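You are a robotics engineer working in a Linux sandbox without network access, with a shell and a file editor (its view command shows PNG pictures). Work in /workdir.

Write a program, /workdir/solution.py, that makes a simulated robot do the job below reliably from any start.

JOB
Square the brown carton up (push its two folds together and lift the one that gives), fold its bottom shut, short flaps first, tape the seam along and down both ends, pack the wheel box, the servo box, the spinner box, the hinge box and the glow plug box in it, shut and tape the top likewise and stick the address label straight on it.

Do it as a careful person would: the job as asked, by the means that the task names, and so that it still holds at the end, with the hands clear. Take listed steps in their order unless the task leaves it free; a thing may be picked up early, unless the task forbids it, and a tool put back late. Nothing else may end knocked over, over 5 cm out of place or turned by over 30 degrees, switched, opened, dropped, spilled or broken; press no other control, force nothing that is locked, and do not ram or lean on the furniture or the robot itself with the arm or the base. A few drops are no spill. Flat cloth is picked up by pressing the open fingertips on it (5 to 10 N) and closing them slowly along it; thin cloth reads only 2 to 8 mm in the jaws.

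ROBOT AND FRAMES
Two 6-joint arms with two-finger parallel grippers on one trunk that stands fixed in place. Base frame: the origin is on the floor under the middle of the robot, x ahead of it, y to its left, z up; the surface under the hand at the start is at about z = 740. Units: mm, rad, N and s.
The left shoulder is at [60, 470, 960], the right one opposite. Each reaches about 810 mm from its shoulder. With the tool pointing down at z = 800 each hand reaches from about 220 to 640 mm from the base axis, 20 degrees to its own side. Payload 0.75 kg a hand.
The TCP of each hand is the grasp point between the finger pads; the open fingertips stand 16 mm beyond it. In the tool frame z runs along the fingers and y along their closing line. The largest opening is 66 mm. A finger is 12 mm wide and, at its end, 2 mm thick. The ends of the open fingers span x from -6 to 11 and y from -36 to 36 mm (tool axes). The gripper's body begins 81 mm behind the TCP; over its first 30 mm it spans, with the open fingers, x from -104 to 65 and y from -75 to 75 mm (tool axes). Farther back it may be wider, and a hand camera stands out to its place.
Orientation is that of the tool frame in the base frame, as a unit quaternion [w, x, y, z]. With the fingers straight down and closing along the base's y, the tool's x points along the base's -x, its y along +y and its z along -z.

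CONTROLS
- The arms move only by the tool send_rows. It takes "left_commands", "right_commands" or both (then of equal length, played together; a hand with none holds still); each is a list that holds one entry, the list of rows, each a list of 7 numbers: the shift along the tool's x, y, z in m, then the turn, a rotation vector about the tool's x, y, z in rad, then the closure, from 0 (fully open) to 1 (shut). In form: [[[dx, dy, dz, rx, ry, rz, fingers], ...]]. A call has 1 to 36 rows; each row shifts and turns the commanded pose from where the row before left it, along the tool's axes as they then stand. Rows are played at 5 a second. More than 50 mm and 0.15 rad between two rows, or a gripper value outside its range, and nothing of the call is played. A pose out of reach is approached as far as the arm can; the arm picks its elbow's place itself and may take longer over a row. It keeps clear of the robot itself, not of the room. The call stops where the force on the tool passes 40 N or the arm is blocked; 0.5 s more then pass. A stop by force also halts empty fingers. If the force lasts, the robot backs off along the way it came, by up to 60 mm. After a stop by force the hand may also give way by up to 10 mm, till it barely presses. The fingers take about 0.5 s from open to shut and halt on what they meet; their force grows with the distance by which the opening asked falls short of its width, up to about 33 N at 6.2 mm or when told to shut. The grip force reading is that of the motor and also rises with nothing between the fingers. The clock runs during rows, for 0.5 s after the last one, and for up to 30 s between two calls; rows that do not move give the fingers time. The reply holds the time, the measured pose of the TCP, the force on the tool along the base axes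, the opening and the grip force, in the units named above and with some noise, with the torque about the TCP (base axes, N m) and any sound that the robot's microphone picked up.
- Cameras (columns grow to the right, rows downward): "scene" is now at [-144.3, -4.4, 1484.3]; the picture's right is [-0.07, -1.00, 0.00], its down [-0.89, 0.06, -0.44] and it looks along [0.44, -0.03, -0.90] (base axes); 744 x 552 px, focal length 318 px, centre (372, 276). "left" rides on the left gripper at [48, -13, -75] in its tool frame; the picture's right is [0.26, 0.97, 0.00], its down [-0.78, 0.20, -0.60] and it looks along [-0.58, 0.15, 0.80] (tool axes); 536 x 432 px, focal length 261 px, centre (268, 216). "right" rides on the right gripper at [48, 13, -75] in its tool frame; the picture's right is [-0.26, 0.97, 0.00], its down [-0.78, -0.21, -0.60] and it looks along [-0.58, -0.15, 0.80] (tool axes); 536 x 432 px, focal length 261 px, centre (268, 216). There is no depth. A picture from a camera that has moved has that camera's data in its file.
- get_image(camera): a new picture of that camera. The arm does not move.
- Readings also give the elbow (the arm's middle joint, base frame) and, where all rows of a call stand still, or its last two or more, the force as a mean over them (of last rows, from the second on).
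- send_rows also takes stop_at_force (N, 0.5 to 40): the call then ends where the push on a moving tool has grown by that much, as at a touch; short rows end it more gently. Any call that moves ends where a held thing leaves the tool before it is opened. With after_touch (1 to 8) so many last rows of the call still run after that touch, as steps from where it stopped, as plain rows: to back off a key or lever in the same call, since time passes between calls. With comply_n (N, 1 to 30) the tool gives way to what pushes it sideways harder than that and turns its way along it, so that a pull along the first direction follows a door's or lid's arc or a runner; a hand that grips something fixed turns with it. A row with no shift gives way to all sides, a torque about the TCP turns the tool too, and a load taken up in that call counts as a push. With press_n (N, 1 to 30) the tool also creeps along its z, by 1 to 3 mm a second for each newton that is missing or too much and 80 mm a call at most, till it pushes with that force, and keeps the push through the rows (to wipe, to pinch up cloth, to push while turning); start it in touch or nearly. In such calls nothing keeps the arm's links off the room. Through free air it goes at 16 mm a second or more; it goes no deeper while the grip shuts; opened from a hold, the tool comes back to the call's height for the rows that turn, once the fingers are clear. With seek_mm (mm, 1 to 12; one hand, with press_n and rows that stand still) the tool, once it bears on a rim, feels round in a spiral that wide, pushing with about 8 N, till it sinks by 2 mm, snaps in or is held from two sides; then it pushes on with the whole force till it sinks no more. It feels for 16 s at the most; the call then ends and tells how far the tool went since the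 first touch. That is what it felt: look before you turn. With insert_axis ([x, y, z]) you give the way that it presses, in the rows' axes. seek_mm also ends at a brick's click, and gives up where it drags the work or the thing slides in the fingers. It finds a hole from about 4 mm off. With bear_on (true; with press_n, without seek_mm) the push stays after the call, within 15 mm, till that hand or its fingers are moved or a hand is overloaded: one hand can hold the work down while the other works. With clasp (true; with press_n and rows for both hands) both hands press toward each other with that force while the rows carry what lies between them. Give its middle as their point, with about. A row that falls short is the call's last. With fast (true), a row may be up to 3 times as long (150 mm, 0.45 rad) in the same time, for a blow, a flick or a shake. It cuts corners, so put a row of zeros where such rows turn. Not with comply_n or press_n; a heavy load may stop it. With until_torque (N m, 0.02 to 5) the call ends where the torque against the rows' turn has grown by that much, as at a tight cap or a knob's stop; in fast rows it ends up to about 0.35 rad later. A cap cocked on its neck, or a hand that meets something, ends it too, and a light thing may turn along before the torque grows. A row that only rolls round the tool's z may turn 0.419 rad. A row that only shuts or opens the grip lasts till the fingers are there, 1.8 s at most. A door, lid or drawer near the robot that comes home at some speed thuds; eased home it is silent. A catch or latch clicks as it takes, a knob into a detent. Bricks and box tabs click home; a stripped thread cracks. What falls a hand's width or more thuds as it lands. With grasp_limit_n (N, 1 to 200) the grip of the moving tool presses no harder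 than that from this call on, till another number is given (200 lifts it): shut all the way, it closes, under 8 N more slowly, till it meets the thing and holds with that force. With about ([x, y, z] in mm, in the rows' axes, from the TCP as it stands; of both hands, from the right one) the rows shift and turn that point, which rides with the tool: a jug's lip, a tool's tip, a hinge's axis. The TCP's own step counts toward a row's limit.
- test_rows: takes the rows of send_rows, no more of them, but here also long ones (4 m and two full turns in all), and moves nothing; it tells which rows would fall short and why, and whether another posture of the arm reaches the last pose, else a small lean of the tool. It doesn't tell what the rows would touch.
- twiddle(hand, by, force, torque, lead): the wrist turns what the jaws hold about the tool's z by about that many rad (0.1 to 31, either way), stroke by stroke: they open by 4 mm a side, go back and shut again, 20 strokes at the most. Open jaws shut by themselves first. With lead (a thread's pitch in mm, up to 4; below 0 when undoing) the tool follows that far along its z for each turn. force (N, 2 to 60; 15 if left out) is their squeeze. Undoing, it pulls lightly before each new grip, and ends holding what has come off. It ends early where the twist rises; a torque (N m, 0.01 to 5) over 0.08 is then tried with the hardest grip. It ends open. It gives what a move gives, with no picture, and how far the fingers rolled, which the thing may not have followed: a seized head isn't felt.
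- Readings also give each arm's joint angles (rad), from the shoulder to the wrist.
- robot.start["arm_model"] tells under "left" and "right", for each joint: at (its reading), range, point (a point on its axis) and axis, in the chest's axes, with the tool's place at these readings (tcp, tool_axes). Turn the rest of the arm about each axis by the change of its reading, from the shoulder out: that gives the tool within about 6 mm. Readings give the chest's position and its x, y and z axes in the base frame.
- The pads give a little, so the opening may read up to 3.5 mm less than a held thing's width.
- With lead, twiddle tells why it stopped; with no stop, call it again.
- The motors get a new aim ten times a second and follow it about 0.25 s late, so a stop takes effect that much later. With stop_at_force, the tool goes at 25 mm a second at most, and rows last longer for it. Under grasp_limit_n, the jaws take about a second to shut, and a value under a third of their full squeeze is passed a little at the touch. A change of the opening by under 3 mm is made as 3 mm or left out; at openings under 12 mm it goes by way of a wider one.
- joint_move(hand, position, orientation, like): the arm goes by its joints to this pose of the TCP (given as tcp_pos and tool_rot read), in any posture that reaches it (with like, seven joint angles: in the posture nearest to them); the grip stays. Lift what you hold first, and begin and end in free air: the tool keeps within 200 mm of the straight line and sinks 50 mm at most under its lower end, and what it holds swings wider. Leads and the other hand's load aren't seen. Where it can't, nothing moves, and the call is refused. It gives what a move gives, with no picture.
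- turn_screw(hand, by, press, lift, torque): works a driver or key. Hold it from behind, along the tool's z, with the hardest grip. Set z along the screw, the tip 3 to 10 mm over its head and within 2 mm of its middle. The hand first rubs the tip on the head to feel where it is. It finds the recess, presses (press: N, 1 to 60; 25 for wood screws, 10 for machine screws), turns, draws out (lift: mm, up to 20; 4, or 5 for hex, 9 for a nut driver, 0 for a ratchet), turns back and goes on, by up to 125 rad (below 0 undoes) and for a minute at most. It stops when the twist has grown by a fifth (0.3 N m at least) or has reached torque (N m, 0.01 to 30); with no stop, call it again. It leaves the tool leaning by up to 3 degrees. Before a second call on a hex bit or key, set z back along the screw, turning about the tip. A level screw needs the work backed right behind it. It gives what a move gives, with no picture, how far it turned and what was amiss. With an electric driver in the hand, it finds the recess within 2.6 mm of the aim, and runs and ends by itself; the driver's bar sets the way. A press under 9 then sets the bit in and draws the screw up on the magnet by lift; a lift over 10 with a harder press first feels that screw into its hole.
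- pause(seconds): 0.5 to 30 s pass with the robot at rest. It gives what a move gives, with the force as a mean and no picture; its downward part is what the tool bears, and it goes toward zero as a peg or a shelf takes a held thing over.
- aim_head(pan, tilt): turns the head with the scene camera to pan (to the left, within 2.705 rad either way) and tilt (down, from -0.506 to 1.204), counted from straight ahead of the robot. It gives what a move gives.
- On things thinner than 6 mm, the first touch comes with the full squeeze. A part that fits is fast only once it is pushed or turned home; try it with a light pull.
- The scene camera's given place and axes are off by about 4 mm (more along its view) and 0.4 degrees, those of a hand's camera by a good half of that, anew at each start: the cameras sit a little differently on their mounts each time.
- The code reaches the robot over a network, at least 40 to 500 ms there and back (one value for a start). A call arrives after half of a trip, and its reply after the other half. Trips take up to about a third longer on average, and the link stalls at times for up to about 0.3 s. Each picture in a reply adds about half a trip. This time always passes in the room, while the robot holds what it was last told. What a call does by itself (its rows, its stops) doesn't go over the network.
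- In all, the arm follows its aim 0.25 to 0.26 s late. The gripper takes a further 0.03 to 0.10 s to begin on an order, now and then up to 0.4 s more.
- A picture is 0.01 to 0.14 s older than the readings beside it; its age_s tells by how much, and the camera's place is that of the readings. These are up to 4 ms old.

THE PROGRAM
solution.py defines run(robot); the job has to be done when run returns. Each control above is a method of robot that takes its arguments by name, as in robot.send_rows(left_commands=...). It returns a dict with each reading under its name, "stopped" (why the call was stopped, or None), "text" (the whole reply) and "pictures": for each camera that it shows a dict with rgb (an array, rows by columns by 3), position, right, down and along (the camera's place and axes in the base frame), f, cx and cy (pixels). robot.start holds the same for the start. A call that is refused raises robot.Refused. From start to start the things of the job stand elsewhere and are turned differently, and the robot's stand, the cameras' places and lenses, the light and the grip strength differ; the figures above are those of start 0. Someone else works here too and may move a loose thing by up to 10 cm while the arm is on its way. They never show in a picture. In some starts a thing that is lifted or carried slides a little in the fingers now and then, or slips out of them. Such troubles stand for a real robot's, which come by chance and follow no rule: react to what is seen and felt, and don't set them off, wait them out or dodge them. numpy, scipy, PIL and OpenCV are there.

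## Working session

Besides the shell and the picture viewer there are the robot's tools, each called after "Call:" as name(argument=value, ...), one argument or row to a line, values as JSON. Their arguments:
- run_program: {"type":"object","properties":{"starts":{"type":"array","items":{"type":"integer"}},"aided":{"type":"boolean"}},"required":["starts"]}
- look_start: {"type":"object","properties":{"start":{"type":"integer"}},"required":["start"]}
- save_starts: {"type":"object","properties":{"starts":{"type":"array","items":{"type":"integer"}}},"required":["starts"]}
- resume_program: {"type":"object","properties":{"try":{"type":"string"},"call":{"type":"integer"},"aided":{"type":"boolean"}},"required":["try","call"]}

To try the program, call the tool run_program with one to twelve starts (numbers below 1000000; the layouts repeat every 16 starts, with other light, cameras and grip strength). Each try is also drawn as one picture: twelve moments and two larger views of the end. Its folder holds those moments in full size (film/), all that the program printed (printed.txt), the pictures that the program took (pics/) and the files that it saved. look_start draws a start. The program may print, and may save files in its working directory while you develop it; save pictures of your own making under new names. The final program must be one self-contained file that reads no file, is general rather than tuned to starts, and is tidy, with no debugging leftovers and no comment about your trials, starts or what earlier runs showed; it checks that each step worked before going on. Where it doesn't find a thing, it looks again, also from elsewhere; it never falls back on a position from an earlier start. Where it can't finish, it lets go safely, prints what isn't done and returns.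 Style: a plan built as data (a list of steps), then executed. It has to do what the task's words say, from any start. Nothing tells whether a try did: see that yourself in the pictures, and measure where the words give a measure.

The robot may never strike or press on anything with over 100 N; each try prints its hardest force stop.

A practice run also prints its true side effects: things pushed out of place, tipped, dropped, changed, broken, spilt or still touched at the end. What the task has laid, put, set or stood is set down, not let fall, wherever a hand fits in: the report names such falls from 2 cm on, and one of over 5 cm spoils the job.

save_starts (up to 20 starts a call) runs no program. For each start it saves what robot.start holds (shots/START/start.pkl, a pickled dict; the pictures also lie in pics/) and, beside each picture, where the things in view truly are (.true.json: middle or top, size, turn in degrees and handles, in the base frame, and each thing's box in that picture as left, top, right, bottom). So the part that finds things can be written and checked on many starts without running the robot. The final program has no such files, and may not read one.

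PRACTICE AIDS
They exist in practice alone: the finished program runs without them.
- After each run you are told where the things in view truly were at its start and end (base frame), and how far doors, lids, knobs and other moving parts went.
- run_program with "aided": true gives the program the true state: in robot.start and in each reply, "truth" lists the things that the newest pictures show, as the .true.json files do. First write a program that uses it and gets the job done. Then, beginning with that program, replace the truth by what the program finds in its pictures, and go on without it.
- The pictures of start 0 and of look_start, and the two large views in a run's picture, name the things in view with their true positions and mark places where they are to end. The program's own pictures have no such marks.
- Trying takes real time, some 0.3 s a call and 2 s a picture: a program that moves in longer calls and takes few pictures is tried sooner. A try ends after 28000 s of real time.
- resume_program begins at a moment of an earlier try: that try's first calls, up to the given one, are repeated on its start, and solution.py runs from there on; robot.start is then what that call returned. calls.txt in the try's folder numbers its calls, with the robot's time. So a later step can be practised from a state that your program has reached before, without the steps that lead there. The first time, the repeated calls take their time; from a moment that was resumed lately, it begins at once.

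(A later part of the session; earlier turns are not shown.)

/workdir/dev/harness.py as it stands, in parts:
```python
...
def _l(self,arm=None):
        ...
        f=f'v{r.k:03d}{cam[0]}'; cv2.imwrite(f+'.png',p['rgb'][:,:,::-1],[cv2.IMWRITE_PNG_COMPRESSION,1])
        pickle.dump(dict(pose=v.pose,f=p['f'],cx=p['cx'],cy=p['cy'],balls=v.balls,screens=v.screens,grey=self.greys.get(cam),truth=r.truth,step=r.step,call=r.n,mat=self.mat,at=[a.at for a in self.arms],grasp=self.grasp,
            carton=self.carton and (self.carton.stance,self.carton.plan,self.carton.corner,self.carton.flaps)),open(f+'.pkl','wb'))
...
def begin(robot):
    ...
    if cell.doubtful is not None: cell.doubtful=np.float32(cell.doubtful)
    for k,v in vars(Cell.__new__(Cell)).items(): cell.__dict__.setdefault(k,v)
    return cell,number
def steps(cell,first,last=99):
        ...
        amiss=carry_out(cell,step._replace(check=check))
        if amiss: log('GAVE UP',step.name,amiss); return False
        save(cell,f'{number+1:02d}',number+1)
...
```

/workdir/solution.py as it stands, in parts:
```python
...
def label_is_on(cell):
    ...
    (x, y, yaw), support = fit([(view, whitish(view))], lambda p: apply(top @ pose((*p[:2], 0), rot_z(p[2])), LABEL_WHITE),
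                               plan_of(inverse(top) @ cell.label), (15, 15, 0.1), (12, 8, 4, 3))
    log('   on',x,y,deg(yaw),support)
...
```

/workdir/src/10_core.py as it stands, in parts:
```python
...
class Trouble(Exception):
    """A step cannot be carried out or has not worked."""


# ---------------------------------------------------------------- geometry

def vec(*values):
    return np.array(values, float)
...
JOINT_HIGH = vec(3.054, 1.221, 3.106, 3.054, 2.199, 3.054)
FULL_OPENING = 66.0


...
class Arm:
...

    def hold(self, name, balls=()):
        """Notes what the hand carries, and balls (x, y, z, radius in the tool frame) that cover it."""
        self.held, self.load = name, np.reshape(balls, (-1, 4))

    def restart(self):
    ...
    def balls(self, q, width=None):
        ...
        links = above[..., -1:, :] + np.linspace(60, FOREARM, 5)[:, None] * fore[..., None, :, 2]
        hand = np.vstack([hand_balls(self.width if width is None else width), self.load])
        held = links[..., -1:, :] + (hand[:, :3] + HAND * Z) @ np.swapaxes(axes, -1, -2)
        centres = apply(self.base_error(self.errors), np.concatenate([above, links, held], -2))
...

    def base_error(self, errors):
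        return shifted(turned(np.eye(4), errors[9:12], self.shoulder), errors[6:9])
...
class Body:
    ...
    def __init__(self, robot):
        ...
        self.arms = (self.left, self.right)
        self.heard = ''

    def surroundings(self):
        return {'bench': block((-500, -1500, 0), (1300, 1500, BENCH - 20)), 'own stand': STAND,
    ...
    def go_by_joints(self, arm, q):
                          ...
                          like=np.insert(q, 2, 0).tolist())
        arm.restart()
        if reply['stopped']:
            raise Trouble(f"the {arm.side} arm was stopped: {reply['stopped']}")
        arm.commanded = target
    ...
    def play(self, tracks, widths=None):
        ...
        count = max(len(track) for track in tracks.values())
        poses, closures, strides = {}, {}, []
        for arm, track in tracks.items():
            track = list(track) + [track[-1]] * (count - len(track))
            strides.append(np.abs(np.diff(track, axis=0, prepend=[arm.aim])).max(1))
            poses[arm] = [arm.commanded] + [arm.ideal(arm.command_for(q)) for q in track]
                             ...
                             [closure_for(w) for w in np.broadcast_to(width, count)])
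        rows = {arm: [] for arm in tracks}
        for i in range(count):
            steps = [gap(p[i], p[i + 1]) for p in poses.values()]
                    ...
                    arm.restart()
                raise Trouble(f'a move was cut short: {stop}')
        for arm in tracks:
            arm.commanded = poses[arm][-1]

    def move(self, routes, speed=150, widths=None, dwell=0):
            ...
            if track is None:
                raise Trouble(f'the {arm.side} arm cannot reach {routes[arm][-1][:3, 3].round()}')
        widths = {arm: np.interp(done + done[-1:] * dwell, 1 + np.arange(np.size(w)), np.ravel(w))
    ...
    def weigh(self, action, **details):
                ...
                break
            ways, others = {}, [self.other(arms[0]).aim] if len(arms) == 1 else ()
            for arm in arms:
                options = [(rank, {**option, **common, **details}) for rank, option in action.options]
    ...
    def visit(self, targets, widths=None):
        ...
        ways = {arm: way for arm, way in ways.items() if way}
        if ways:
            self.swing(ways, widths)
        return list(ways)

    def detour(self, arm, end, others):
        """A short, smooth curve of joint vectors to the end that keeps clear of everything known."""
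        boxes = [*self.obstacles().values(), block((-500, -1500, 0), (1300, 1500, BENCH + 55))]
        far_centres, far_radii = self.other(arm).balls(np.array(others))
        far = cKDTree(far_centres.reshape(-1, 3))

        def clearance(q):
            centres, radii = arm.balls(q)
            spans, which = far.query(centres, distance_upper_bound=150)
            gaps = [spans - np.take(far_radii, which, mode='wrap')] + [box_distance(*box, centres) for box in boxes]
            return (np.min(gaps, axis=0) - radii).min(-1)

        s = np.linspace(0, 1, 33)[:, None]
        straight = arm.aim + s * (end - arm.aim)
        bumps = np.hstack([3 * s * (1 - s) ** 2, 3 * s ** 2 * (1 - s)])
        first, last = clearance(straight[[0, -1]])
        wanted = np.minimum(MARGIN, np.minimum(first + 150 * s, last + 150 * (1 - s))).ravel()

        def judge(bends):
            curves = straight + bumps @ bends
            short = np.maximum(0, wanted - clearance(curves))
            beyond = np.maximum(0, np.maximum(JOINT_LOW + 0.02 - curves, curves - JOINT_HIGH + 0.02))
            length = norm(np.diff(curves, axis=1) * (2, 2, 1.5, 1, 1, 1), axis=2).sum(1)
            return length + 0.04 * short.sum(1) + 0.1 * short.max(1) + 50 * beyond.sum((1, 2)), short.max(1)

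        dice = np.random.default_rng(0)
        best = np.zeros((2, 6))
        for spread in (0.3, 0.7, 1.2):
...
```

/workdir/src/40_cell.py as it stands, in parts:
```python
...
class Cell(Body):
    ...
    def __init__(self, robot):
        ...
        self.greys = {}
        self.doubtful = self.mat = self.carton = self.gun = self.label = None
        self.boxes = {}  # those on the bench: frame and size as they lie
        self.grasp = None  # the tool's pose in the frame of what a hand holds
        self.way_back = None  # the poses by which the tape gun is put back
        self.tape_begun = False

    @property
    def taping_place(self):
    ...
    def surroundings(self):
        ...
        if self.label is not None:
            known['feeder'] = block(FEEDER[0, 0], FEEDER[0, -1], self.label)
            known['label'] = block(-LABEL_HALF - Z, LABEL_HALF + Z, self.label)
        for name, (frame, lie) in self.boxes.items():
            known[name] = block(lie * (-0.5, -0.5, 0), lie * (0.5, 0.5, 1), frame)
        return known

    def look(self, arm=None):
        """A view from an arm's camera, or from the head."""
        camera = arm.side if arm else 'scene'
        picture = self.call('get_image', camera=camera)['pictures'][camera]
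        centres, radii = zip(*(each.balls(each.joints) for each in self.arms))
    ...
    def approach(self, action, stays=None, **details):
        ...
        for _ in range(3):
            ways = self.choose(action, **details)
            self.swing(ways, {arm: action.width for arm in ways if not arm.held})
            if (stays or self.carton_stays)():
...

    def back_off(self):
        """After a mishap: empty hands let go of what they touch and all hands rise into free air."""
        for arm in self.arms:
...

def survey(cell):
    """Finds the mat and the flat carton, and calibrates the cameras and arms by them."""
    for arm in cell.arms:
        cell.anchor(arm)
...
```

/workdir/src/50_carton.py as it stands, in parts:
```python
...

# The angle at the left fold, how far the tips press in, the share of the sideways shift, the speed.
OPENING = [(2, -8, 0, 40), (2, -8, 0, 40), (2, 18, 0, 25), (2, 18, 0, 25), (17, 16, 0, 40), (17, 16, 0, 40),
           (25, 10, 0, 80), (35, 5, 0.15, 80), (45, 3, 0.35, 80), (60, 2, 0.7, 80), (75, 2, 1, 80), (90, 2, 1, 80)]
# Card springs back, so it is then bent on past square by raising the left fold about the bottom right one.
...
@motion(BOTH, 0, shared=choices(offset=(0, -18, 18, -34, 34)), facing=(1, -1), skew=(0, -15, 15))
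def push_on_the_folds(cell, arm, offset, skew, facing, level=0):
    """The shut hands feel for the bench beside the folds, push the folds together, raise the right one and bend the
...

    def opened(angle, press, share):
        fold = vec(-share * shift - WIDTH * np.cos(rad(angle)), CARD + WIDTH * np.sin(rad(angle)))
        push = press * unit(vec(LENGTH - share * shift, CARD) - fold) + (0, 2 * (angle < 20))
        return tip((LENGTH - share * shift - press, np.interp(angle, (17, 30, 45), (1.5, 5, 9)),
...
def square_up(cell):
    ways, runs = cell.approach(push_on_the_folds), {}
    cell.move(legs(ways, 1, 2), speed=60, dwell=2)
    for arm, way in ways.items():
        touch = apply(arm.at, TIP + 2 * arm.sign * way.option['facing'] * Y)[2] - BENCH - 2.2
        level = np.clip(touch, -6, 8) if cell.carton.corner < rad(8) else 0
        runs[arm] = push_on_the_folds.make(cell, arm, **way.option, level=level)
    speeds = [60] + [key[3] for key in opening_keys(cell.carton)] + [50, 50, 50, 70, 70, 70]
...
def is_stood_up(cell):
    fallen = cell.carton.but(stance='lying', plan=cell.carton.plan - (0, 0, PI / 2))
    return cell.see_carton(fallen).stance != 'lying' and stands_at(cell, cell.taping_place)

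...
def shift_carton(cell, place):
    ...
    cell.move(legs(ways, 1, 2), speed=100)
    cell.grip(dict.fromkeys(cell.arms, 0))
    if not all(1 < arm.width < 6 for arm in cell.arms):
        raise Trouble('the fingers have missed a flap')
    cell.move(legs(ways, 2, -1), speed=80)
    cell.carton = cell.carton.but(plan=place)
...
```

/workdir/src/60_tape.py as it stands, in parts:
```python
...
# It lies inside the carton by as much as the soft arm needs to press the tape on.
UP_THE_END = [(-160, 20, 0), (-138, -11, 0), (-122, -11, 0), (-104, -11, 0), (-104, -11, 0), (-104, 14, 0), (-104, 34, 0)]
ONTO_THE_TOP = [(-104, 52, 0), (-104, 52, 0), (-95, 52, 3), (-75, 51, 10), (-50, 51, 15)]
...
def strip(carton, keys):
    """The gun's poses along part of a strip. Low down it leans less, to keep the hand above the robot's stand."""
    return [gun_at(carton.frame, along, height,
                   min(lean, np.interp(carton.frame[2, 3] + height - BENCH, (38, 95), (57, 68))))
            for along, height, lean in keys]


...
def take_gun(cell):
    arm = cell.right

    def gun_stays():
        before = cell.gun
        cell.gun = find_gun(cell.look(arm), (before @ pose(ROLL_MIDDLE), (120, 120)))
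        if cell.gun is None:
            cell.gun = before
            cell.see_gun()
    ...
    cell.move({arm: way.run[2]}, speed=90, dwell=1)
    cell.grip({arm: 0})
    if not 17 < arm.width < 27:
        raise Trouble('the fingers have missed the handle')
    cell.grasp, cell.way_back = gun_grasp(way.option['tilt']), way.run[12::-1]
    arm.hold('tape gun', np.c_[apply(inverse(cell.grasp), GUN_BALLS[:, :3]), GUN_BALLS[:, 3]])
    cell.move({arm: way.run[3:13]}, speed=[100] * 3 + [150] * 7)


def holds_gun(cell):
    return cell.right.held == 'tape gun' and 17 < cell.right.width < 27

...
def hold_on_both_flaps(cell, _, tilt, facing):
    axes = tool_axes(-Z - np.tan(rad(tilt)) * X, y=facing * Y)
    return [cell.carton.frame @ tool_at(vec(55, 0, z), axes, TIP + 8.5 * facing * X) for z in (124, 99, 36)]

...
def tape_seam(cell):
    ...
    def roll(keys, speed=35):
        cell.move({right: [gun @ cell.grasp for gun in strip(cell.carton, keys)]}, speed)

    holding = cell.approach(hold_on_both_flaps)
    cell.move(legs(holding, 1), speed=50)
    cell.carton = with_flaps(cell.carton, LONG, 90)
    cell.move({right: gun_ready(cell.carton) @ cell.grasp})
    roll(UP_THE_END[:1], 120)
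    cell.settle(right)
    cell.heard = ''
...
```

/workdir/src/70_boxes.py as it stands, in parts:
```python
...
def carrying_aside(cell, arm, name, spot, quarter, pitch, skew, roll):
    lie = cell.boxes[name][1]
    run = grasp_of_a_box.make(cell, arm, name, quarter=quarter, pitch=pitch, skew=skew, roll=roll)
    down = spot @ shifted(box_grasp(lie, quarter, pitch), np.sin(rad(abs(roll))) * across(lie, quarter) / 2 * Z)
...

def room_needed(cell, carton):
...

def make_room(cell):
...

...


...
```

View /workdir/runs/062_start2/film.png

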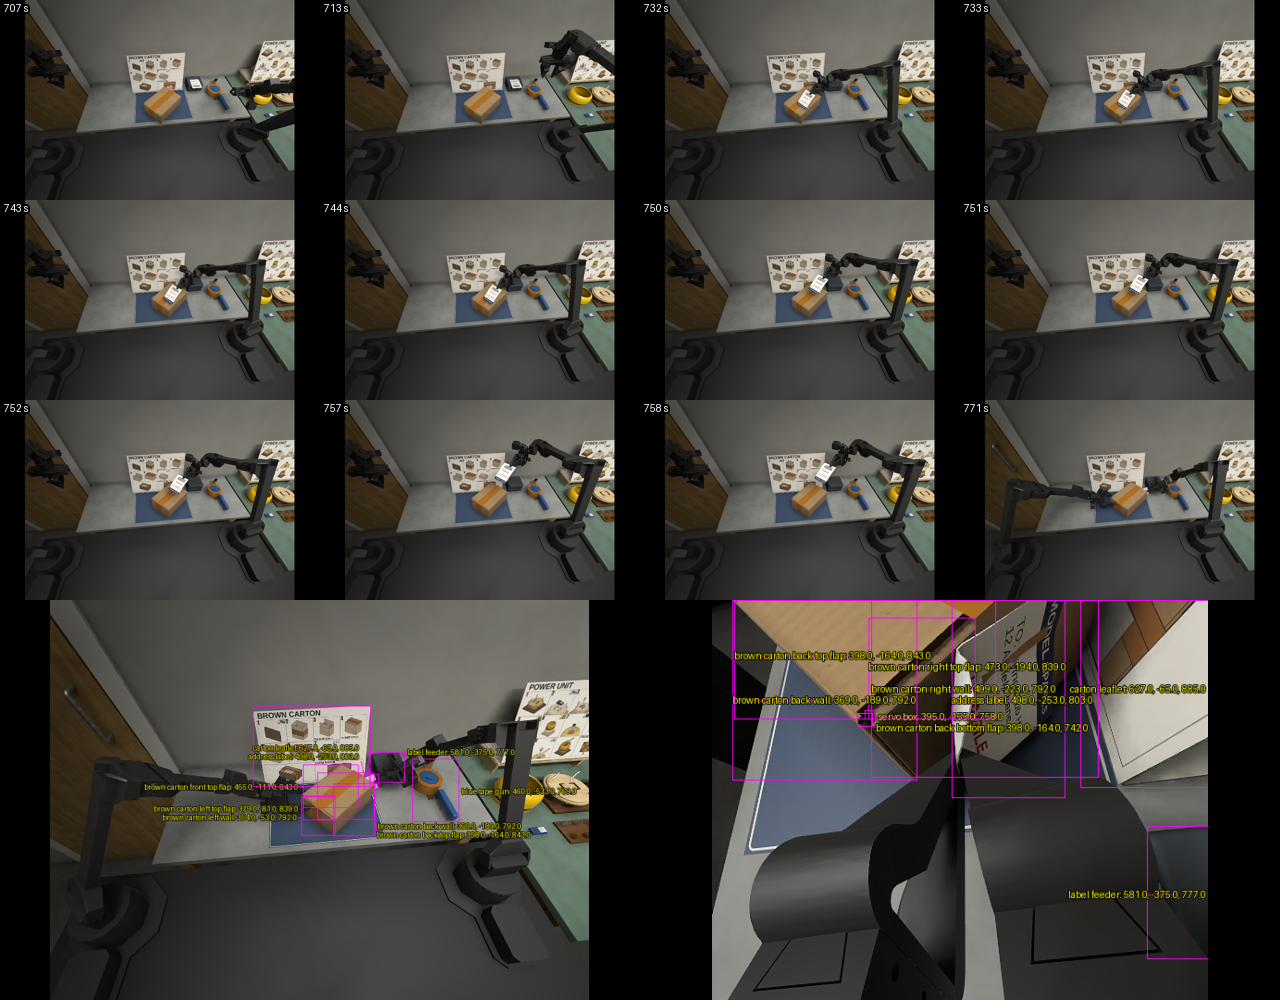

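```bash
cd /workdir && cat > src/80_label.py <<'E'
# ---------------------------------------------------------------- the label

PINCHED_AT = vec(-40, 0, 0)  # in the label's frame
# The fingertips' way from there, ahead and up. The label droops, so the hand draws back as it lays it down.
PEELING = [(-42, 12), (0, 3), (-12, 6), (-25, 30), (-25, 110)]
LAYING = [(16, 80), (16, 52), (9, 40), (4, 25), (0, 8)]
LEAVING = [(0, 12), (-32, 13), (-70, 40), (-70, 90)]
DABS = (47, 28, 9, -9, -28, -47)


def label_place(carton, side):
    """Where the label goes: on one long flap, along the seam."""
    return carton.frame @ pose((0, 34 * side, LONG_HINGE + CARD))


def label_route(frame, grasp, keys):
    return [frame @ shifted(grasp, (ahead, 0, up)) for ahead, up in keys]


def label_grasp(facing, tilt, swerve, **_):
    return tool_at(PINCHED_AT, rot_y(rad(tilt)) @ tool_axes(heading(rad(swerve)), y=facing * Z), TIP)


@motion('right', 24, ('label', 'carton'), side=(1, -1), facing=(1, -1), tilt=(20, 28, 36), swerve=(0, -15, 15, 30))
def work_with_the_label(cell, _, **option):
    """The hand pinches the label's free end, peels it off its feeder, lays it on the carton and draws away."""
    peeling = label_route(cell.label, label_grasp(**option), PEELING)
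    laying = label_route(label_place(cell.carton, option['side']), label_grasp(**option), LAYING + LEAVING)
    return peeling + [blend(peeling[-1], laying[0], k / 4) for k in (1, 2, 3)] + laying


def take_label(cell):
    arm = cell.right

    def label_stays():
        before, seen = cell.label, find_label(cell.look(), (cell.label, (110, 110)))
        cell.label = before if seen is None else seen
        return gap(before, cell.label)[0] < 12

    cell.park()
    cell.see_carton()
    cell.see_label()
    way = cell.approach(work_with_the_label, label_stays)[arm]
    cell.settle(arm)
    cell.move({arm: way.run[1]}, speed=60, dwell=1)
    cell.grip({arm: 0})
    cell.move({arm: way.run[2:9]}, speed=[30, 50, 100] + [150] * 4)
    arm.hold('label', label_grasp(**way.option), np.c_[grid((-30, 0, 30), (-20, 20), -20), [20] * 6], way.run[4::-1])


def drooping(x, y, yaw, *bends):
    """The white part of a label that hangs from the fingers as three stiff strips, having slid in them a little."""
    frame, strips = pose(PINCHED_AT, rot_y(bends[0])) @ pose((x, y, 0), rot_z(yaw)) @ pose(-17 * X), []
    for length, bend in zip((38, 38, 23.5), (0, *bends[1:])):
        frame = frame @ pose(axes=rot_y(bend))
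        strips.append(apply(frame, cuboid((0, -38, 0), (length, 38, 0))))
        frame = frame @ pose(38 * X)
    return np.array(strips)


def holds_label(cell):
    """Whether the head sees the label in the fingers; notes how it sits there."""
    arm = cell.right
    if not arm.held:
        return False
    view, frame, tilt = cell.look(), arm.at @ inverse(arm.grasp), np.arccos(abs(arm.grasp[2, 1]))
    (x, y, yaw, *_), support = fit([(view, whitish(view))], lambda values: apply(frame, drooping(*values)),
                                   (0, 0, 0, tilt, 0.25, 0.1), (5, 8, 0.15, 0.02, 0.1, 0.1), (12, 8, 4, 3))
    log('   held', x, y, deg(yaw), support)
    if support < 0.4:
        arm.hold(None)
        return False
    arm.grasp = turned(shifted(arm.grasp, (-x, -y, 0)), -yaw * Z, PINCHED_AT)
    return True


@motion('right', 0, side=(1, -1))
def laying_of_the_label(cell, arm, side):
    return label_route(label_place(cell.carton, side), arm.grasp, LAYING + LEAVING)


@motion('left', 44, ('carton', 'other arm'), tilt=(42, 34, 50), facing=(1, -1))
def pressing_on(cell, _, side, tilt, facing):
    """Dabs all along the label; rubbing would drag the carton."""
    axes = tool_axes(-Z - np.tan(rad(tilt)) * X, y=facing * Y)
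    keys = [(95, 80), (60, 35)] + [(x, z) for x in DABS for z in (14, -11, -11, -11, 14)] + [(-40, 70)]
    return [label_place(cell.carton, side) @ tool_at(vec(x, 0, z), axes, TIP - 8.5 * facing * X) for x, z in keys]


def stick_label(cell):
    """The right hand lays the label down and lets go once the left one presses on it."""
    left, right = cell.arms
    if not right.held:
        raise Trouble('no hand holds the label')
    laying = cell.approach(laying_of_the_label)[right]
    pressing = cell.choose(pressing_on, side=laying.option['side'])
    cell.swing(pressing, {left: pressing_on.width})
    cell.settle(right)
    cell.move({right: laying.run[1:len(LAYING)]}, speed=40)
    cell.move(legs(pressing, 1, 15), speed=70)
    cell.move({right: laying.run[len(LAYING):]}, speed=[20, 30, 100, 100], widths={right: 8})
    right.hold(None)
    cell.label = label_place(cell.carton, laying.option['side'])
    cell.move(legs(pressing, 15), speed=70)


def label_is_on(cell):
    """Whether the label lies flat, straight and wholly on the carton's top."""
    if cell.right.held:
        return False
    cell.park()
    top, view = cell.see_carton().frame @ pose((LONG_HINGE + CARD) * Z), cell.look()
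    (x, y, yaw), support = fit([(view, whitish(view))], lambda p: apply(top @ pose((*p[:2], 0), rot_z(p[2])), LABEL_WHITE),
                               plan_of(inverse(top) @ cell.label), (15, 15, 0.1), (12, 8, 4, 3))
    log('   on', x, y, deg(yaw), support)
    return support > 0.7 and abs(yaw) < rad(6) and abs(x) < LENGTH / 2 - LABEL_HALF[0] and abs(y) < 44
E
python3 - <<'E'
import sys; sys.path.insert(0,'tools')
from ed import sub
sub('src/10_core.py',
'''    """A step cannot be carried out or has not worked."""
''','''    """A step cannot be carried out or has not worked."""


class Mishap(Trouble):
    """The same, with the hands among the things, so that they have to go back the way they came."""
''',
'''FULL_OPENING = 66.0
''','''JOINT_STIFFNESS = vec(220, 400, 400, 150, 150, 80)  # N m a radian
FULL_OPENING = 66.0
''',
'''    def hold(self, name, balls=()):
        """Notes what the hand carries, and balls (x, y, z, radius in the tool frame) that cover it."""
        self.held, self.load = name, np.reshape(balls, (-1, 4))
''','''    def hold(self, name, grasp=np.eye(4), balls=(), way_back=()):
        """Notes what the hand carries: the tool's pose and covering balls (x, y, z, radius) in the thing's frame,
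        and the poses by which it is put back, the last of them after the fingers have opened."""
        self.held, self.grasp, self.load, self.way_back = name, grasp, np.reshape(balls, (-1, 4)), list(way_back)
        self.girth = self.width
''',
'''        hand = np.vstack([hand_balls(self.width if width is None else width), self.load])
''','''        load = np.c_[apply(inverse(self.grasp), self.load[:, :3]), self.load[:, 3]]
        hand = np.vstack([hand_balls(self.width if width is None else width), load])
''',
'''    def base_error(self, errors):''','''    def give(self, q, direction):
        """By how many mm the tool yields to each newton along a direction."""
        levers = [(self.ideal(q + step) - self.ideal(q))[:3, 3] @ direction for step in 0.001 * np.eye(6)]
        return 1000 * (np.square(levers) / JOINT_STIFFNESS).sum()

    def base_error(self, errors):''',
'''        self.heard = ''
''','''        self.heard = ''
        self.trail = []  # each arm's joints and closure, row by row, since the hands were last in free air
''',
'''        arm.restart()
        if reply['stopped']:''','''        arm.restart()
        self.trail = []
        if reply['stopped']:''',
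'''        poses, closures, strides = {}, {}, []
        for arm, track in tracks.items():
            track = list(track) + [track[-1]] * (count - len(track))
            strides''','''        tracks = {arm: list(track) + [track[-1]] * (count - len(track)) for arm, track in tracks.items()}
        poses, closures, strides, before = {}, {}, [], {arm: (arm.aim, arm.closure) for arm in self.arms}
        for arm, track in tracks.items():
            strides''',
'''        rows = {arm: [] for arm in tracks}
''','''        trail = [before] + [{**before, **{arm: (tracks[arm][i], closures[arm][i]) for arm in tracks}} for i in range(count)]
        rows = {arm: [] for arm in tracks}
''',
'''                raise Trouble(f'a move was cut short: {stop}')
        for arm in tracks:
            arm.commanded = poses[arm][-1]
''','''                self.trail += trail[:1 + np.argmin([sum(norm(row[arm][0] - arm.joints) for arm in tracks) for row in trail])]
                raise Mishap(f'a move was cut short: {stop}')
        self.trail += trail
        for arm in tracks:
            arm.commanded = poses[arm][-1]

    def retrace(self):
        """Undoes what the hands, fingers and all, have done since they were last in free air."""
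        trail, self.trail = self.trail[::-1], []
        if trail:
            self.play({arm: [row[arm][0] for row in trail] for arm in self.arms},
                      {arm: [FULL_OPENING * (1 - row[arm][1]) for row in trail] for arm in self.arms})
        for arm in self.arms:
            if arm.closure < 1:
                arm.hold(None)
            self.anchor(arm)
''',
'''raise Trouble(f'the {arm.side} arm cannot reach''','''raise Mishap(f'the {arm.side} arm cannot reach''',
'''            ways, others = {}, [self.other(arms[0]).aim] if len(arms) == 1 else ()
''','''            ways, others = {}, [self.other(arms[0]).aim] if len(arms) == 1 and 'other arm' not in action.touched else ()
''',
'''        if ways:
            self.swing(ways, widths)
        return list(ways)
''','''        if ways:
            self.trail = []
            self.swing(ways, widths)
        return list(ways)

    def pinch(self, name, widths, tolerance):
        """Shuts hands on a thing, of which each is to find a known width between its fingers."""
        self.grip(dict.fromkeys(widths, 0))
        if any(abs(arm.width - width) > tolerance for arm, width in widths.items()):
            raise Mishap(f'the fingers have missed the {name}')

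    def make_sure_of(self, arm):
        """Checks, in free air, that a hand still has what it took."""
        name = arm.held
        if arm.width < arm.girth - 6:
            arm.hold(None)
            raise Trouble(f'the {name} has slipped out of the fingers')

    def put_back(self, arm):
        """Sets down what a hand holds where it was taken from."""
        route, ways = arm.way_back, arm.ways(arm.way_back)
        if not ways:
            raise Trouble(f'no way is found to put the {arm.held} back')
        cost, track = min(ways, key=lambda way: way[0])
        self.trail = []
        self.swing({arm: Way(None, route, track, cost)})
        self.move({arm: route[1:-1]}, speed=np.linspace(160, 90, len(route) - 2), dwell=1)
        self.grip({arm: arm.girth + 18})
        arm.hold(None)
        self.move({arm: route[-1]})
''')
s=open('src/40_cell.py').read()
a=s.index("\n    def back_off(self):"); b=s.index("\n\ndef survey(cell):")
open('src/40_cell.py','w').write(s[:a]+s[b:])
sub('src/40_cell.py',
"""        self.grasp = None  # the tool's pose in the frame of what a hand holds
        self.way_back = None  # the poses by which the tape gun is put back
        self.tape_begun = False
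""","""        self.tape_begun = False
        self.attempt = 0  # how often the present step has failed
""",
"""        for name, (frame, lie) in self.boxes.items():
            known[name] = block(lie * (-0.5, -0.5, 0), lie * (0.5, 0.5, 1), frame)
""","""        for name, (frame, lie) in self.boxes.items():
            if name != self.left.held:
                known[name] = block(lie * (-0.5, -0.5, 0), lie * (0.5, 0.5, 1), frame)
""",
"""            known['feeder'] = block(FEEDER[0, 0], FEEDER[0, -1], self.label)
            known['label'] = block(-LABEL_HALF - Z, LABEL_HALF + Z, self.label)
""","""            known['feeder'] = block(FEEDER[0, 0], FEEDER[0, -1], self.label)
            known['label'] = block(-LABEL_HALF - Z, LABEL_HALF + Z, self.label)
""",
"""        camera = arm.side if arm else 'scene'
""","""        camera, self.trail = arm.side if arm else 'scene', []
""",
"""            ways = self.choose(action, **details)
            self.swing(""","""            ways, self.trail = self.choose(action, **details), []
            self.swing(""",
"""self.doubtful = self.mat = self.carton = self.gun = self.label = None""","""self.doubtful = self.mat = self.carton = self.gun = self.label = self.label_on_top = None""")
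sub('src/80_label.py',"    cell.label = label_place(cell.carton, laying.option['side'])","    cell.label_on_top = label_place(cell.carton, laying.option['side'])",
"plan_of(inverse(top) @ cell.label)","plan_of(inverse(top) @ cell.label_on_top)",
"""    if cell.right.held:
        return False
    cell.park()""","""    if cell.label_on_top is None:
        return False
    cell.park()""")
sub('src/50_carton.py',
"""# The angle at the left fold, how far the tips press in, the share of the sideways shift, the speed.
OPENING = [(2, -8, 0, 40), (2, -8, 0, 40), (2, 18, 0, 25), (2, 18, 0, 25), (17, 16, 0, 40), (17, 16, 0, 40),
           (25, 10, 0, 80),""","""# The angle at the left fold, how far the tips press in (inf: by the whole push), the share of the sideways shift, speed.
OPENING = [(2, -8, 0, 40), (2, -8, 0, 40), (2, np.inf, 0, 25), (2, np.inf, 0, 25), (17, np.inf, 0, 40),
           (17, np.inf, 0, 40), (25, 9, 0, 80),""",
"def push_on_the_folds(cell, arm, offset, skew, facing, level=0):","def push_on_the_folds(cell, arm, offset, skew, facing, level=0, deepest=12):",
"""    carton on. The level corrects a hand's height.\"\"\"""","""    carton on. The level corrects a hand's height; deepest is how far the tips press in.\"\"\"""",
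"""    def opened(angle, press, share):
        fold =""","""    def opened(angle, press, share):
        press = min(press, deepest)
        fold =""",
"""    cell.move(legs(ways, 1, 2), speed=60, dwell=2)
""","""    cell.move(legs(ways, 1, 2), speed=60, dwell=2)
    deepest = (19 + 3 * cell.attempt) * np.mean([arm.give(arm.aim, cell.carton.base[:3, 1]) for arm in ways])
    log('   deepest', deepest)
""",
"**way.option, level=level)","**way.option, level=level, deepest=deepest)",
"""    cell.grip({arm: 0})
    if not 1 < arm.width < 6:
        raise Trouble('the fingers have missed the flap')
""","""    cell.pinch('flap', {arm: 6}, 5)
""",
"""    fallen = cell.carton.but(stance='lying', plan=cell.carton.plan - (0, 0, PI / 2))
    return cell.see_carton(fallen).stance""","""    fallen = cell.carton.but(stance='lying', plan=cell.carton.plan - (0, 0, PI / 2))
    return cell.see_carton(*[fallen] * (cell.carton.stance != 'lying')).stance""",
"""    cell.grip(dict.fromkeys(cell.arms, 0))
    if not all(1 < arm.width < 6 for arm in cell.arms):
        raise Trouble('the fingers have missed a flap')
""","""    cell.pinch('flaps', dict.fromkeys(cell.arms, 6), 5)
""")
sub('src/60_tape.py',
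"""UP_THE_END = [(-160, 20, 0), (-138, -11, 0), (-122, -11, 0), (-104, -11, 0), (-104, -11, 0), (-104, 14, 0), (-104, 34, 0)]""",
"""UP_THE_END = [(-160, 20, 0), (-138, -11, 0), (-122, -11, 0), (-104, -11, 0), (-104, -11, 0), (-104, 20, 0), (-104, 36, 0)]""",
'''    """The gun's poses along part of a strip. Low down it leans less, to keep the hand above the robot's stand."""
    return [gun_at(carton.frame, along, height,
                   min(lean, np.interp(carton.frame[2, 3] + height - BENCH, (38, 95), (57, 68))))
            for along, height, lean in keys]
''','''    """The gun's poses along part of a strip. The top's strip ends where the bottom's begins. Low down the gun leans
    less, to keep the hand above the robot's stand."""
    keys = [(along, max(height, 7) if carton.stance == 'upright' else height, lean) for along, height, lean in keys]
    return [gun_at(carton.frame, along, height,
                   min(lean, np.interp(carton.frame[2, 3] + height - BENCH, (38, 95), (57, 68))))
            for along, height, lean in keys]
''',
"""    cell.grip({arm: 0})
    if not 17 < arm.width < 27:
        raise Trouble('the fingers have missed the handle')
    cell.grasp, cell.way_back = gun_grasp(way.option['tilt']), way.run[12::-1]
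    arm.hold('tape gun', np.c_[apply(inverse(cell.grasp), GUN_BALLS[:, :3]), GUN_BALLS[:, 3]])
    cell.move({arm: way.run[3:13]}, speed=[100] * 3 + [150] * 7)
""","""    cell.pinch('handle', {arm: 22}, 5)
    arm.hold('tape gun', gun_grasp(way.option['tilt']), GUN_BALLS, way.run[12:0:-1])
    cell.move({arm: way.run[3:13]}, speed=[100] * 3 + [150] * 7)
    cell.make_sure_of(arm)
""",
"""    return cell.right.held == 'tape gun' and 17 < cell.right.width < 27""","""    return cell.right.held == 'tape gun'""",
"""TIP + 8.5 * facing * X) for z in (124, 99, 36)]""","""TIP - 8.5 * facing * X) for z in (112, 87, 26)]""",
"gun @ cell.grasp for gun in strip","gun @ right.grasp for gun in strip",
"""    holding = cell.approach(hold_on_both_flaps)
""","""    if not right.held:
        take_gun(cell)
    holding = cell.approach(hold_on_both_flaps)
""",
"""    cell.move({right: gun_ready(cell.carton) @ cell.grasp})
    roll(UP""","""    cell.move({right: gun_ready(cell.carton) @ right.grasp})
    roll(UP""",
"""    cell.move({right: gun_ready(cell.carton) @ cell.grasp})

""","""    cell.move({right: gun_ready(cell.carton) @ right.grasp})
    cell.make_sure_of(right)

""",
"""    arm = cell.right
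    if arm.held:
        cell.move({arm: cell.way_back[:-2]}, speed=[150] * 8 + [100] * 3)
        cell.grip({arm: 50})
        arm.hold(None)
        cell.move({arm: cell.way_back[-2:]})
""","""    if cell.right.held:
        cell.put_back(cell.right)
    cell.park(cell.right)
""")
s=open('src/70_boxes.py').read()
a=s.index("    cell.grip({arm: 0})\n    if abs(arm.width + 2"); b=s.index("def room_needed")
s=s[:a]+'''    cell.pinch(name, {arm: width - 2}, 5)
    frame, lie = cell.boxes[name]
    arm.hold(name, inverse(frame) @ way.run[2], [(0, 0, lie[2] / 2, norm(lie[:2]) / 2)],
             [shifted(way.run[2], 120 * Z), way.run[3], way.run[2], way.run[0]])
    return way


def set_down(cell):
    """Opens the left hand's fingers a little. Returns whether its box was still between them."""
    arm = cell.left
    held = arm.width > arm.girth - 6
    cell.grip({arm: arm.girth + 9})
    arm.hold(None)
    return held


'''+s[b:]
a=s.index("    lie = cell.boxes[name][1]\n    arm.hold(name)"); b=s.index("def make_room")
s=s[:a]+'''    cell.move({arm: way.run[3]}, speed=100)
    cell.make_sure_of(arm)
    cell.move({arm: way.run[4:6]}, speed=[150, 60], dwell=1)
    held = set_down(cell)
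    cell.move({arm: way.run[6]})
    if not held:
        raise Trouble(f'the {name} has slipped out of the fingers')
    cell.boxes[name] = way.option['spot'], cell.boxes[name][1]


'''+s[b:]
a=s.index("def pack(cell, name):")
s=s[:a]+'''def pack(cell, name):
    arm = cell.left
    cell.park(cell.right)
    if not arm.held:
        if not can_be_packed_from(cell, name, cell.boxes[name][0]):
            move_aside(cell, name, room_needed(cell, cell.carton))
        pick_box(cell, grasp_of_a_box, name)
        cell.move({arm: arm.way_back[0]})
        cell.make_sure_of(arm)
    cell.see_carton()
    way = cell.approach(lowering_into_the_carton, name=name, lie=cell.boxes[name][1])[arm]
    cell.make_sure_of(arm)
    cell.move({arm: way.run[1:]}, speed=[150, 120, 50], dwell=1)
    set_down(cell)
    cell.move({arm: way.run[2::-1]})
    del cell.boxes[name]
    cell.look(arm)


def is_packed(cell, name):
    """Whether the box was set down in the carton; if not, it is found again."""
    if name in cell.boxes and not cell.left.held:
        cell.see_box(name)
    return name not in cell.boxes
'''
open('src/70_boxes.py','w').write(s)
sub('src/90_plan.py',"""        Step('stick the label on',""","""        Step('take the label', take_label, holds_label),
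        Step('stick it on', stick_label, label_is_on),@@""","@@ stick_label, label_is_on),","",
"""    for _ in range(TRIES):
""","""    for cell.attempt in range(TRIES):
""",
"""            except Trouble as trouble:
                amiss = str(trouble)
                cell.back_off()
""","""            except Trouble as trouble:
                amiss = str(trouble)
                if isinstance(trouble, Mishap):
                    cell.retrace()
""",
"""def run(robot):""","""def let_go(cell):
    \"\"\"Puts back what the hands hold and takes them clear, as far as that can be done.\"\"\"
    for arm in cell.arms:
        try:
            if arm.held:
                cell.put_back(arm)
            cell.park(arm)
        except Trouble as trouble:
            print(f'The {arm.side} hand could not be taken clear: {trouble}.')


def run(robot):""",
"""        if amiss:
            print(""","""        if amiss:
            let_go(cell)
            print(""")
sub('dev/harness.py',"grasp=self.grasp,","grasp=[a.grasp for a in self.arms],",
"""    for k,v in vars(Cell.__new__(Cell)).items(): cell.__dict__.setdefault(k,v)
""","""    for k,v in dict(trail=[],attempt=0,label_on_top=None).items(): cell.__dict__.setdefault(k,v)
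    for a in cell.arms:
        if not hasattr(a,'grasp'): a.hold(None)
""",
"if amiss: log('GAVE UP',step.name,amiss); return False","if amiss: log('GAVE UP',step.name,amiss); let_go(cell); return False")
E
cat src/90_plan.py | head -30; sed -i 's/G\[.find_gun.\]=G\[.find_label.\]=lambda \*a:None/G["find_gun"]=G["find_label"]=lambda *a:None/' tools/dry.py; cat tools/dryall; tools/dryall
```

```text
# ---------------------------------------------------------------- the plan

Step = namedtuple('Step', 'name act check details', defaults=[()])
TRIES = 3


def closing(end, deepest, hold):
    return [Step(f'fold the short {end} flaps', fold_short_flaps, short_flaps_are_in, (deepest, hold)),
            Step(f'fold the long {end} flaps', fold_long_flaps, long_flaps_are_in),
            Step(f'take the tape gun for the {end}', take_gun, holds_gun),
            Step(f'tape the {end}', tape_seam, is_taped),
            Step(f'put the tape gun back after the {end}', return_gun, gun_is_back)]


PLAN = [Step('survey the bench', survey, lambda cell: cell.head_errors.any()),
        Step('find the things', find_things, lambda cell: cell.doubtful is not None),
        Step('make room for the carton', make_room, has_room),
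        Step('square the carton up', square_up, is_squared),
        Step('stand it bottom up', stand_up, is_stood_up),
        *closing('bottom', 172, 6),
        Step('turn the carton over', turn_over, is_upright),
        Step('spread its long flaps', spread_long_flaps, long_flaps_are_out),
        *(Step(f'pack the {name}', pack, is_packed, (name,)) for name in SLOTS),
        Step('bring the carton back for taping', bring_to_taping, is_at_taping),
        *closing('top', 155, 20),
        Step('take the label', take_label, holds_label),
        Step('stick it on', stick_label, label_is_on),
        Step('take the hands clear', Cell.park, Cell.hands_are_clear)]


#!/bin/bash
cd /workdir/tools; (python3 dry.py 0 1 2 3 4 5 6 7 > /tmp/a.txt 2>&1 &  python3 dry.py 8 9 10 11 12 13 14 15 > /tmp/b.txt 2>&1; wait); cat /tmp/a.txt /tmp/b.txt | sed 's/  */ /g; s/, name: .*} cost/} cost/' | cut -c1-190
##### 0 mat (365, -185) gun [ 312. -686. 0.2]
2 way carrying_aside l {quarter: 0, pitch: 17, skew: 0, roll: 0, spot: ([372., 233., -1.])} cost 2.2 slack 0.45 q5 1.03 q3 1.37 {}
2 way carrying_aside l {quarter: 0, pitch: 17, skew: 0, roll: 0, spot: ([504., 211., 2.])} cost 2.2 slack 0.35 q5 0.76 q3 1.21 {}
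2 way carrying_aside l {quarter: 0, pitch: 17, skew: 0, roll: -14, spot: ([328., 365., -3.])} cost 6.3 slack 0.50 q5 0.38 q3 1.47 {glow plug box: 8}
3 joint_move left
3 deepest 10.898331392537312
5 joint_move left
7 way work_with_the_gun r {tilt: 30, roll: 5, swivel: 10} cost 13.6 slack 0.39 q5 0.31 q3 0.91 {}
8 joint_move left
8 joint_move left
20 way work_with_the_gun r {tilt: 30, roll: 5, swivel: 10} cost 21.2 slack 0.30 q5 0.10 q3 1.00 {}
23 joint_move right
25 joint_move right
 sim 610s cpu 22s
##### 1 mat (415, -85) gun [ 375. -579. 0.2]
2 way carrying_aside l {quarter: 0, pitch: 17, skew: 0, roll: 0, spot: ([422., 223., 0.])} cost 2.1 slack 0.45 q5 1.06 q3 1.37 {}
3 joint_move left
3 deepest 13.514709654250531
5 joint_move left
7 way work_with_the_gun r {tilt: 30, roll: 5, swivel: 10} cost 12.1 slack 0.35 q5 0.35 q3 0.97 {}
8 joint_move left
8 joint_move left
20 way work_with_the_gun r {tilt: 37, roll: 0, swivel: 10} cost 14.2 slack 0.23 q5 0.31 q3 0.81 {}
21 joint_move left
21 joint_move left
23 joint_move right
25 joint_move right
 sim 576s cpu 18s
##### 2 mat (415, -85) gun [ 362. -543. 0.1]
2 way carrying_aside l {quarter: 0, pitch: 17, skew: 0, roll: 0, spot: ([400., 245., 1.])} cost 1.8 slack 0.62 q5 0.70 q3 1.77 {}
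2 way carrying_aside l {quarter: 0, pitch: 17, skew: 0, roll: 0, spot: ([488., 201., 2.])} cost 1.9 slack 0.56 q5 0.39 q3 1.59 {}
3 deepest 13.601145764085553
7 way work_with_the_gun r {tilt: 30, roll: 9, swivel: 10} cost 13.5 slack 0.29 q5 0.35 q3 0.97 {}
8 joint_move left
8 joint_move left
20 way work_with_the_gun r {tilt: 37, roll: 5, swivel: 10} cost 15.6 slack 0.23 q5 0.31 q3 0.81 {}
21 joint_move left
21 joint_move left
23 joint_move right
25 joint_move right
 sim 580s cpu 19s
##### 3 mat (465, -35) gun [ 412. -493. 0.1]
2 way carrying_aside l {quarter: 0, pitch: 17, skew: 0, roll: 0, spot: ([516., 229., 2.])} cost 1.3 slack 0.55 q5 0.52 q3 1.62 {}
3 joint_move left
3 joint_move right
3 deepest 16.11849285506231
4 joint_move right
5 joint_move left
7 way work_with_the_gun r {tilt: 37, roll: 9, swivel: 30} cost 16.2 slack 0.29 q5 0.32 q3 0.69 {}
8 joint_move left
8 joint_move left
20 way work_with_the_gun r {tilt: 37, roll: 9, swivel: 30} cost 17.0 slack 0.23 q5 0.31 q3 0.81 {}
21 joint_move left
21 joint_move left
23 joint_move right
25 joint_move right
 sim 576s cpu 18s
##### 4 mat (465, -135) gun [ 471. -616. 0.1]
2 way carrying_aside l {quarter: 0, pitch: 17, skew: 0, roll: 0, spot: ([560., 327., 2.])} cost 2.0 slack 0.26 q5 0.73 q3 1.04 {}
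2 way carrying_aside l {quarter: 2, pitch: 17, skew: 0, roll: 0, spot: ([450., 327., -1.])} cost 2.4 slack 0.60 q5 0.43 q3 1.67 {}
2 way carrying_aside l {quarter: 0, pitch: 17, skew: 0, roll: -14, spot: ([516., 415., 2.])} cost 3.7 slack 0.26 q5 0.76 q3 1.04 {}
3 joint_move left
3 deepest 15.149921821329196
5 joint_move left
7 way work_with_the_gun r {tilt: 37, roll: 5, swivel: 30} cost 13.5 slack 0.27 q5 0.40 q3 0.55 {}
8 joint_move left
8 joint_move left
20 way work_with_the_gun r {tilt: 37, roll: 0, swivel: 30} cost 14.6 slack 0.23 q5 0.31 q3 0.55 {}
21 joint_move left
21 joint_move left
23 joint_move right
25 joint_move right
 sim 639s cpu 28s
##### 5 mat (415, -135) gun [ 351. -636. 0.1]
2 way carrying_aside l {quarter: 2, pitch: 17, skew: 0, roll: 0, spot: ([510., 327., -1.])} cost 3.1 slack 0.39 q5 0.64 q3 1.32 {}
2 way carrying_aside l {quarter: 0, pitch: 17, skew: 0, roll: 0, spot: ([290., 371., 1.])} cost 1.9 slack 0.57 q5 0.45 q3 1.97 {}
3 deepest 11.702629222815588
7 way work_with_the_gun r {tilt: 30, roll: 0, swivel: 10} cost 11.2 slack 0.41 q5 0.35 q3 0.97 {}
8 joint_move left
8 joint_move left
20 way work_with_the_gun r {tilt: 37, roll: 0, swivel: 10} cost 13.9 slack 0.23 q5 0.31 q3 0.81 {}
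21 joint_move left
21 joint_move left
23 joint_move right
25 joint_move right
 sim 585s cpu 19s
##### 6 mat (465, -185) gun [ 447. -647. -0.2]
2 way carrying_aside l {quarter: 0, pitch: 17, skew: -18, roll: 14, spot: ([538., 233., -2.])} cost 7.0 slack 0.19 q5 0.90 q3 0.86 {}
2 way carrying_aside l {quarter: 0, pitch: 17, skew: 0, roll: 0, spot: ([538., 343., 2.])} cost 2.0 slack 0.33 q5 0.78 q3 1.19 {}
2 way carrying_aside l {quarter: 0, pitch: 40, skew: 18, roll: -14, spot: ([340., 365., 2.])} cost 12.1 slack 0.12 q5 0.53 q3 0.89 {}
2 TROUBLE no way is found for the carrying aside
 sim 51s cpu 4s
##### 7 mat (415, -35) gun [ 362. -493. 0.1]
3 joint_move left
3 deepest 13.446523161214403
5 joint_move left
7 way work_with_the_gun r {tilt: 37, roll: 9, swivel: 30} cost 15.4 slack 0.29 q5 0.35 q3 0.69 {}
8 joint_move left
8 joint_move left
20 way work_with_the_gun r {tilt: 37, roll: 9, swivel: 30} cost 17.2 slack 0.23 q5 0.31 q3 0.81 {}
21 joint_move left
21 joint_move left
23 joint_move right
25 joint_move right
 sim 561s cpu 17s
##### 8 mat (415, -35) gun [ 413. -532. 0.1]
2 way carrying_aside l {quarter: 0, pitch: 17, skew: 0, roll: 0, spot: ([400., 339., 3.])} cost 5.9 slack 0.77 q5 0.20 q3 2.26 {}
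2 way carrying_aside l {quarter: 2, pitch: 17, skew: 0, roll: 0, spot: ([488., 273., -1.])} cost 1.9 slack 0.59 q5 0.45 q3 1.72 {}
3 joint_move right
3 deepest 11.690137511341236
4 joint_move right
7 way work_with_the_gun r {tilt: 30, roll: 9, swivel: 30} cost 13.8 slack 0.42 q5 0.35 q3 0.97 {}
8 joint_move left
8 joint_move left
20 way work_with_the_gun r {tilt: 37, roll: 5, swivel: 10} cost 15.5 slack 0.23 q5 0.30 q3 0.81 {}
21 joint_move left
21 joint_move left
23 joint_move right
25 joint_move right
 sim 606s cpu 33s
##### 9 mat (415, -35) gun [ 384. -546. 0.2]
2 way carrying_aside l {quarter: 2, pitch: 17, skew: 0, roll: 14, spot: ([554., 273., -0.])} cost 4.4 slack 0.49 q5 0.45 q3 1.49 {}
3 joint_move left
3 deepest 12.324238833647483
5 joint_move left
7 way work_with_the_gun r {tilt: 30, roll: 5, swivel: 10} cost 12.2 slack 0.32 q5 0.35 q3 0.97 {}
8 joint_move left
8 joint_move left
16 way grasp_of_a_box l {quarter: 2} cost 9.3 slack 0.42 q5 0.71 q3 1.37 {wall: -4}
20 way work_with_the_gun r {tilt: 37, roll: 0, swivel: 10} cost 14.4 slack 0.23 q5 0.31 q3 0.81 {}
21 joint_move left
21 joint_move left
23 joint_move right
25 joint_move right
 sim 577s cpu 19s
##### 10 mat (515, -135) gun [ 473. -575. -0.]
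2 way push_on_the_folds r {facing: 1, skew: -15, offset: -34} cost 9.6 slack 0.52 q5 0.73 q3 1.84 {label: -2}
2 way carrying_aside l {quarter: 1, pitch: 17, skew: 0, roll: 0, spot: ([522., 349., 1.])} cost 3.9 slack 0.36 q5 0.47 q3 1.24 {}
2 way carrying_aside l {quarter: 0, pitch: 17, skew: 0, roll: 0, spot: ([390., 349., 2.])} cost 5.0 slack 0.62 q5 0.23 q3 1.78 {}
2 way carrying_aside l {quarter: 0, pitch: 17, skew: 0, roll: 0, spot: ([456., 415., -2.])} cost 2.3 slack 0.61 q5 0.70 q3 1.74 {}
3 way push_on_the_folds r {facing: 1, skew: -15, offset: -34} cost 9.6 slack 0.52 q5 0.73 q3 1.84 {label: -2}
3 joint_move left
3 joint_move right
3 deepest 18.522879788421086
4 way lift_by_the_flap r {tilt: 15, lag: 17, swerve: 10, facing: -1} cost 9.3 slack 0.44 q5 0.30 q3 0.64 {}
4 joint_move right
5 joint_move left
7 way work_with_the_gun r {tilt: 37, roll: 9, swivel: 30} cost 16.7 slack 0.22 q5 0.33 q3 0.52 {}
8 joint_move left
8 joint_move left
14 way grasp_of_a_box l {quarter: 0} cost 9.4 slack 0.31 q5 1.24 q3 0.97 {carton: -10}
20 way work_with_the_gun r {tilt: 37, roll: 9, swivel: 30} cost 16.5 slack 0.22 q5 0.33 q3 0.52 {}
21 joint_move left
21 joint_move left
23 way work_with_the_label r {side: 1, facing: 1, tilt: 28, swerve: -15} cost 9.4 slack 0.19 q5 0.39 q3 1.18 {}
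23 joint_move right
25 joint_move right
 sim 621s cpu 18s
##### 11 mat (415, -85) gun [ 362. -543. 0.1]
2 way carrying_aside l {quarter: 0, pitch: 17, skew: 0, roll: 0, spot: ([400., 245., 2.])} cost 2.0 slack 0.77 q5 0.38 q3 2.07 {}
2 way carrying_aside l {quarter: 0, pitch: 17, skew: 18, roll: 0, spot: ([510., 201., 0.])} cost 4.3 slack 0.25 q5 1.04 q3 0.91 {servo box: 8}
3 deepest 13.601145764085553
7 way work_with_the_gun r {tilt: 30, roll: 9, swivel: 10} cost 13.5 slack 0.29 q5 0.35 q3 0.97 {}
8 joint_move left
8 joint_move left
20 way work_with_the_gun r {tilt: 37, roll: 5, swivel: 10} cost 15.6 slack 0.23 q5 0.31 q3 0.81 {}
21 joint_move left
21 joint_move left
23 joint_move right
25 joint_move right
 sim 589s cpu 18s
##### 12 mat (515, -85) gun [ 466. -527. 0.]
2 way carrying_aside l {quarter: 2, pitch: 17, skew: 0, roll: 0, spot: ([412., 355., -1.])} cost 3.3 slack 0.46 q5 0.41 q3 1.46 {}
2 way carrying_aside l {quarter: 2, pitch: 17, skew: 0, roll: 0, spot: ([456., 465., -1.])} cost 2.3 slack 0.72 q5 0.68 q3 1.90 {}
2 way carrying_aside l {quarter: 3, pitch: 30, skew: 0, roll: -14, spot: ([588., 377., -2.])} cost 11.1 slack 0.20 q5 0.34 q3 0.98 {servo box: 10}
3 deepest 17.683041313087635
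7 way work_with_the_gun r {tilt: 37, roll: 9, swivel: 30} cost 17.2 slack 0.24 q5 0.29 q3 0.60 {}
8 joint_move left
8 joint_move left
20 way work_with_the_gun r {tilt: 37, roll: 9, swivel: 30} cost 16.9 slack 0.24 q5 0.29 q3 0.60 {}
21 joint_move left
21 joint_move left
23 way work_with_the_label r {side: 1, facing: 1, tilt: 28, swerve: -15} cost 10.0 slack 0.19 q5 0.32 q3 1.18 {}
23 joint_move right
25 joint_move right
 sim 624s cpu 17s
##### 13 mat (415, -85) gun [ 362. -543. 0.1]
3 joint_move left
3 deepest 13.489138230085091
5 joint_move left
7 way work_with_the_gun r {tilt: 30, roll: 9, swivel: 10} cost 13.5 slack 0.29 q5 0.35 q3 0.97 {}
8 joint_move left
8 joint_move left
20 way work_with_the_gun r {tilt: 37, roll: 5, swivel: 10} cost 15.6 slack 0.23 q5 0.31 q3 0.81 {}
21 joint_move left
21 joint_move left
23 joint_move right
25 joint_move right
 sim 574s cpu 18s
##### 14 mat (515, -35) gun [ 468. -486. 0.1]
3 joint_move left
3 joint_move right
3 deepest 18.888388963025115
4 joint_move right
5 joint_move left
7 way work_with_the_gun r {tilt: 30, roll: 9, swivel: 30} cost 19.3 slack 0.18 q5 0.24 q3 0.63 {}
8 joint_move left
8 joint_move left
20 way work_with_the_gun r {tilt: 37, roll: 9, swivel: 30} cost 19.5 slack 0.19 q5 0.26 q3 0.54 {}
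21 joint_move left
21 joint_move left
23 way work_with_the_label r {side: 1, facing: 1, tilt: 28, swerve: -15} cost 10.2 slack 0.19 q5 0.32 q3 1.18 {}
23 joint_move right
25 joint_move right
 sim 580s cpu 16s
##### 15 mat (465, 15) gun [ 412. -443. 0.1]
3 joint_move right
3 deepest 17.976732552934752
4 joint_move right
7 way work_with_the_gun r {tilt: 30, roll: 9, swivel: 30} cost 19.3 slack 0.31 q5 0.20 q3 0.97 {}
8 joint_move left
8 joint_move left
20 way work_with_the_gun r {tilt: 37, roll: 9, swivel: 30} cost 19.9 slack 0.23 q5 0.23 q3 0.81 {}
21 joint_move left
21 joint_move left
23 joint_move right
25 joint_move right
 sim 555s cpu 18s
```

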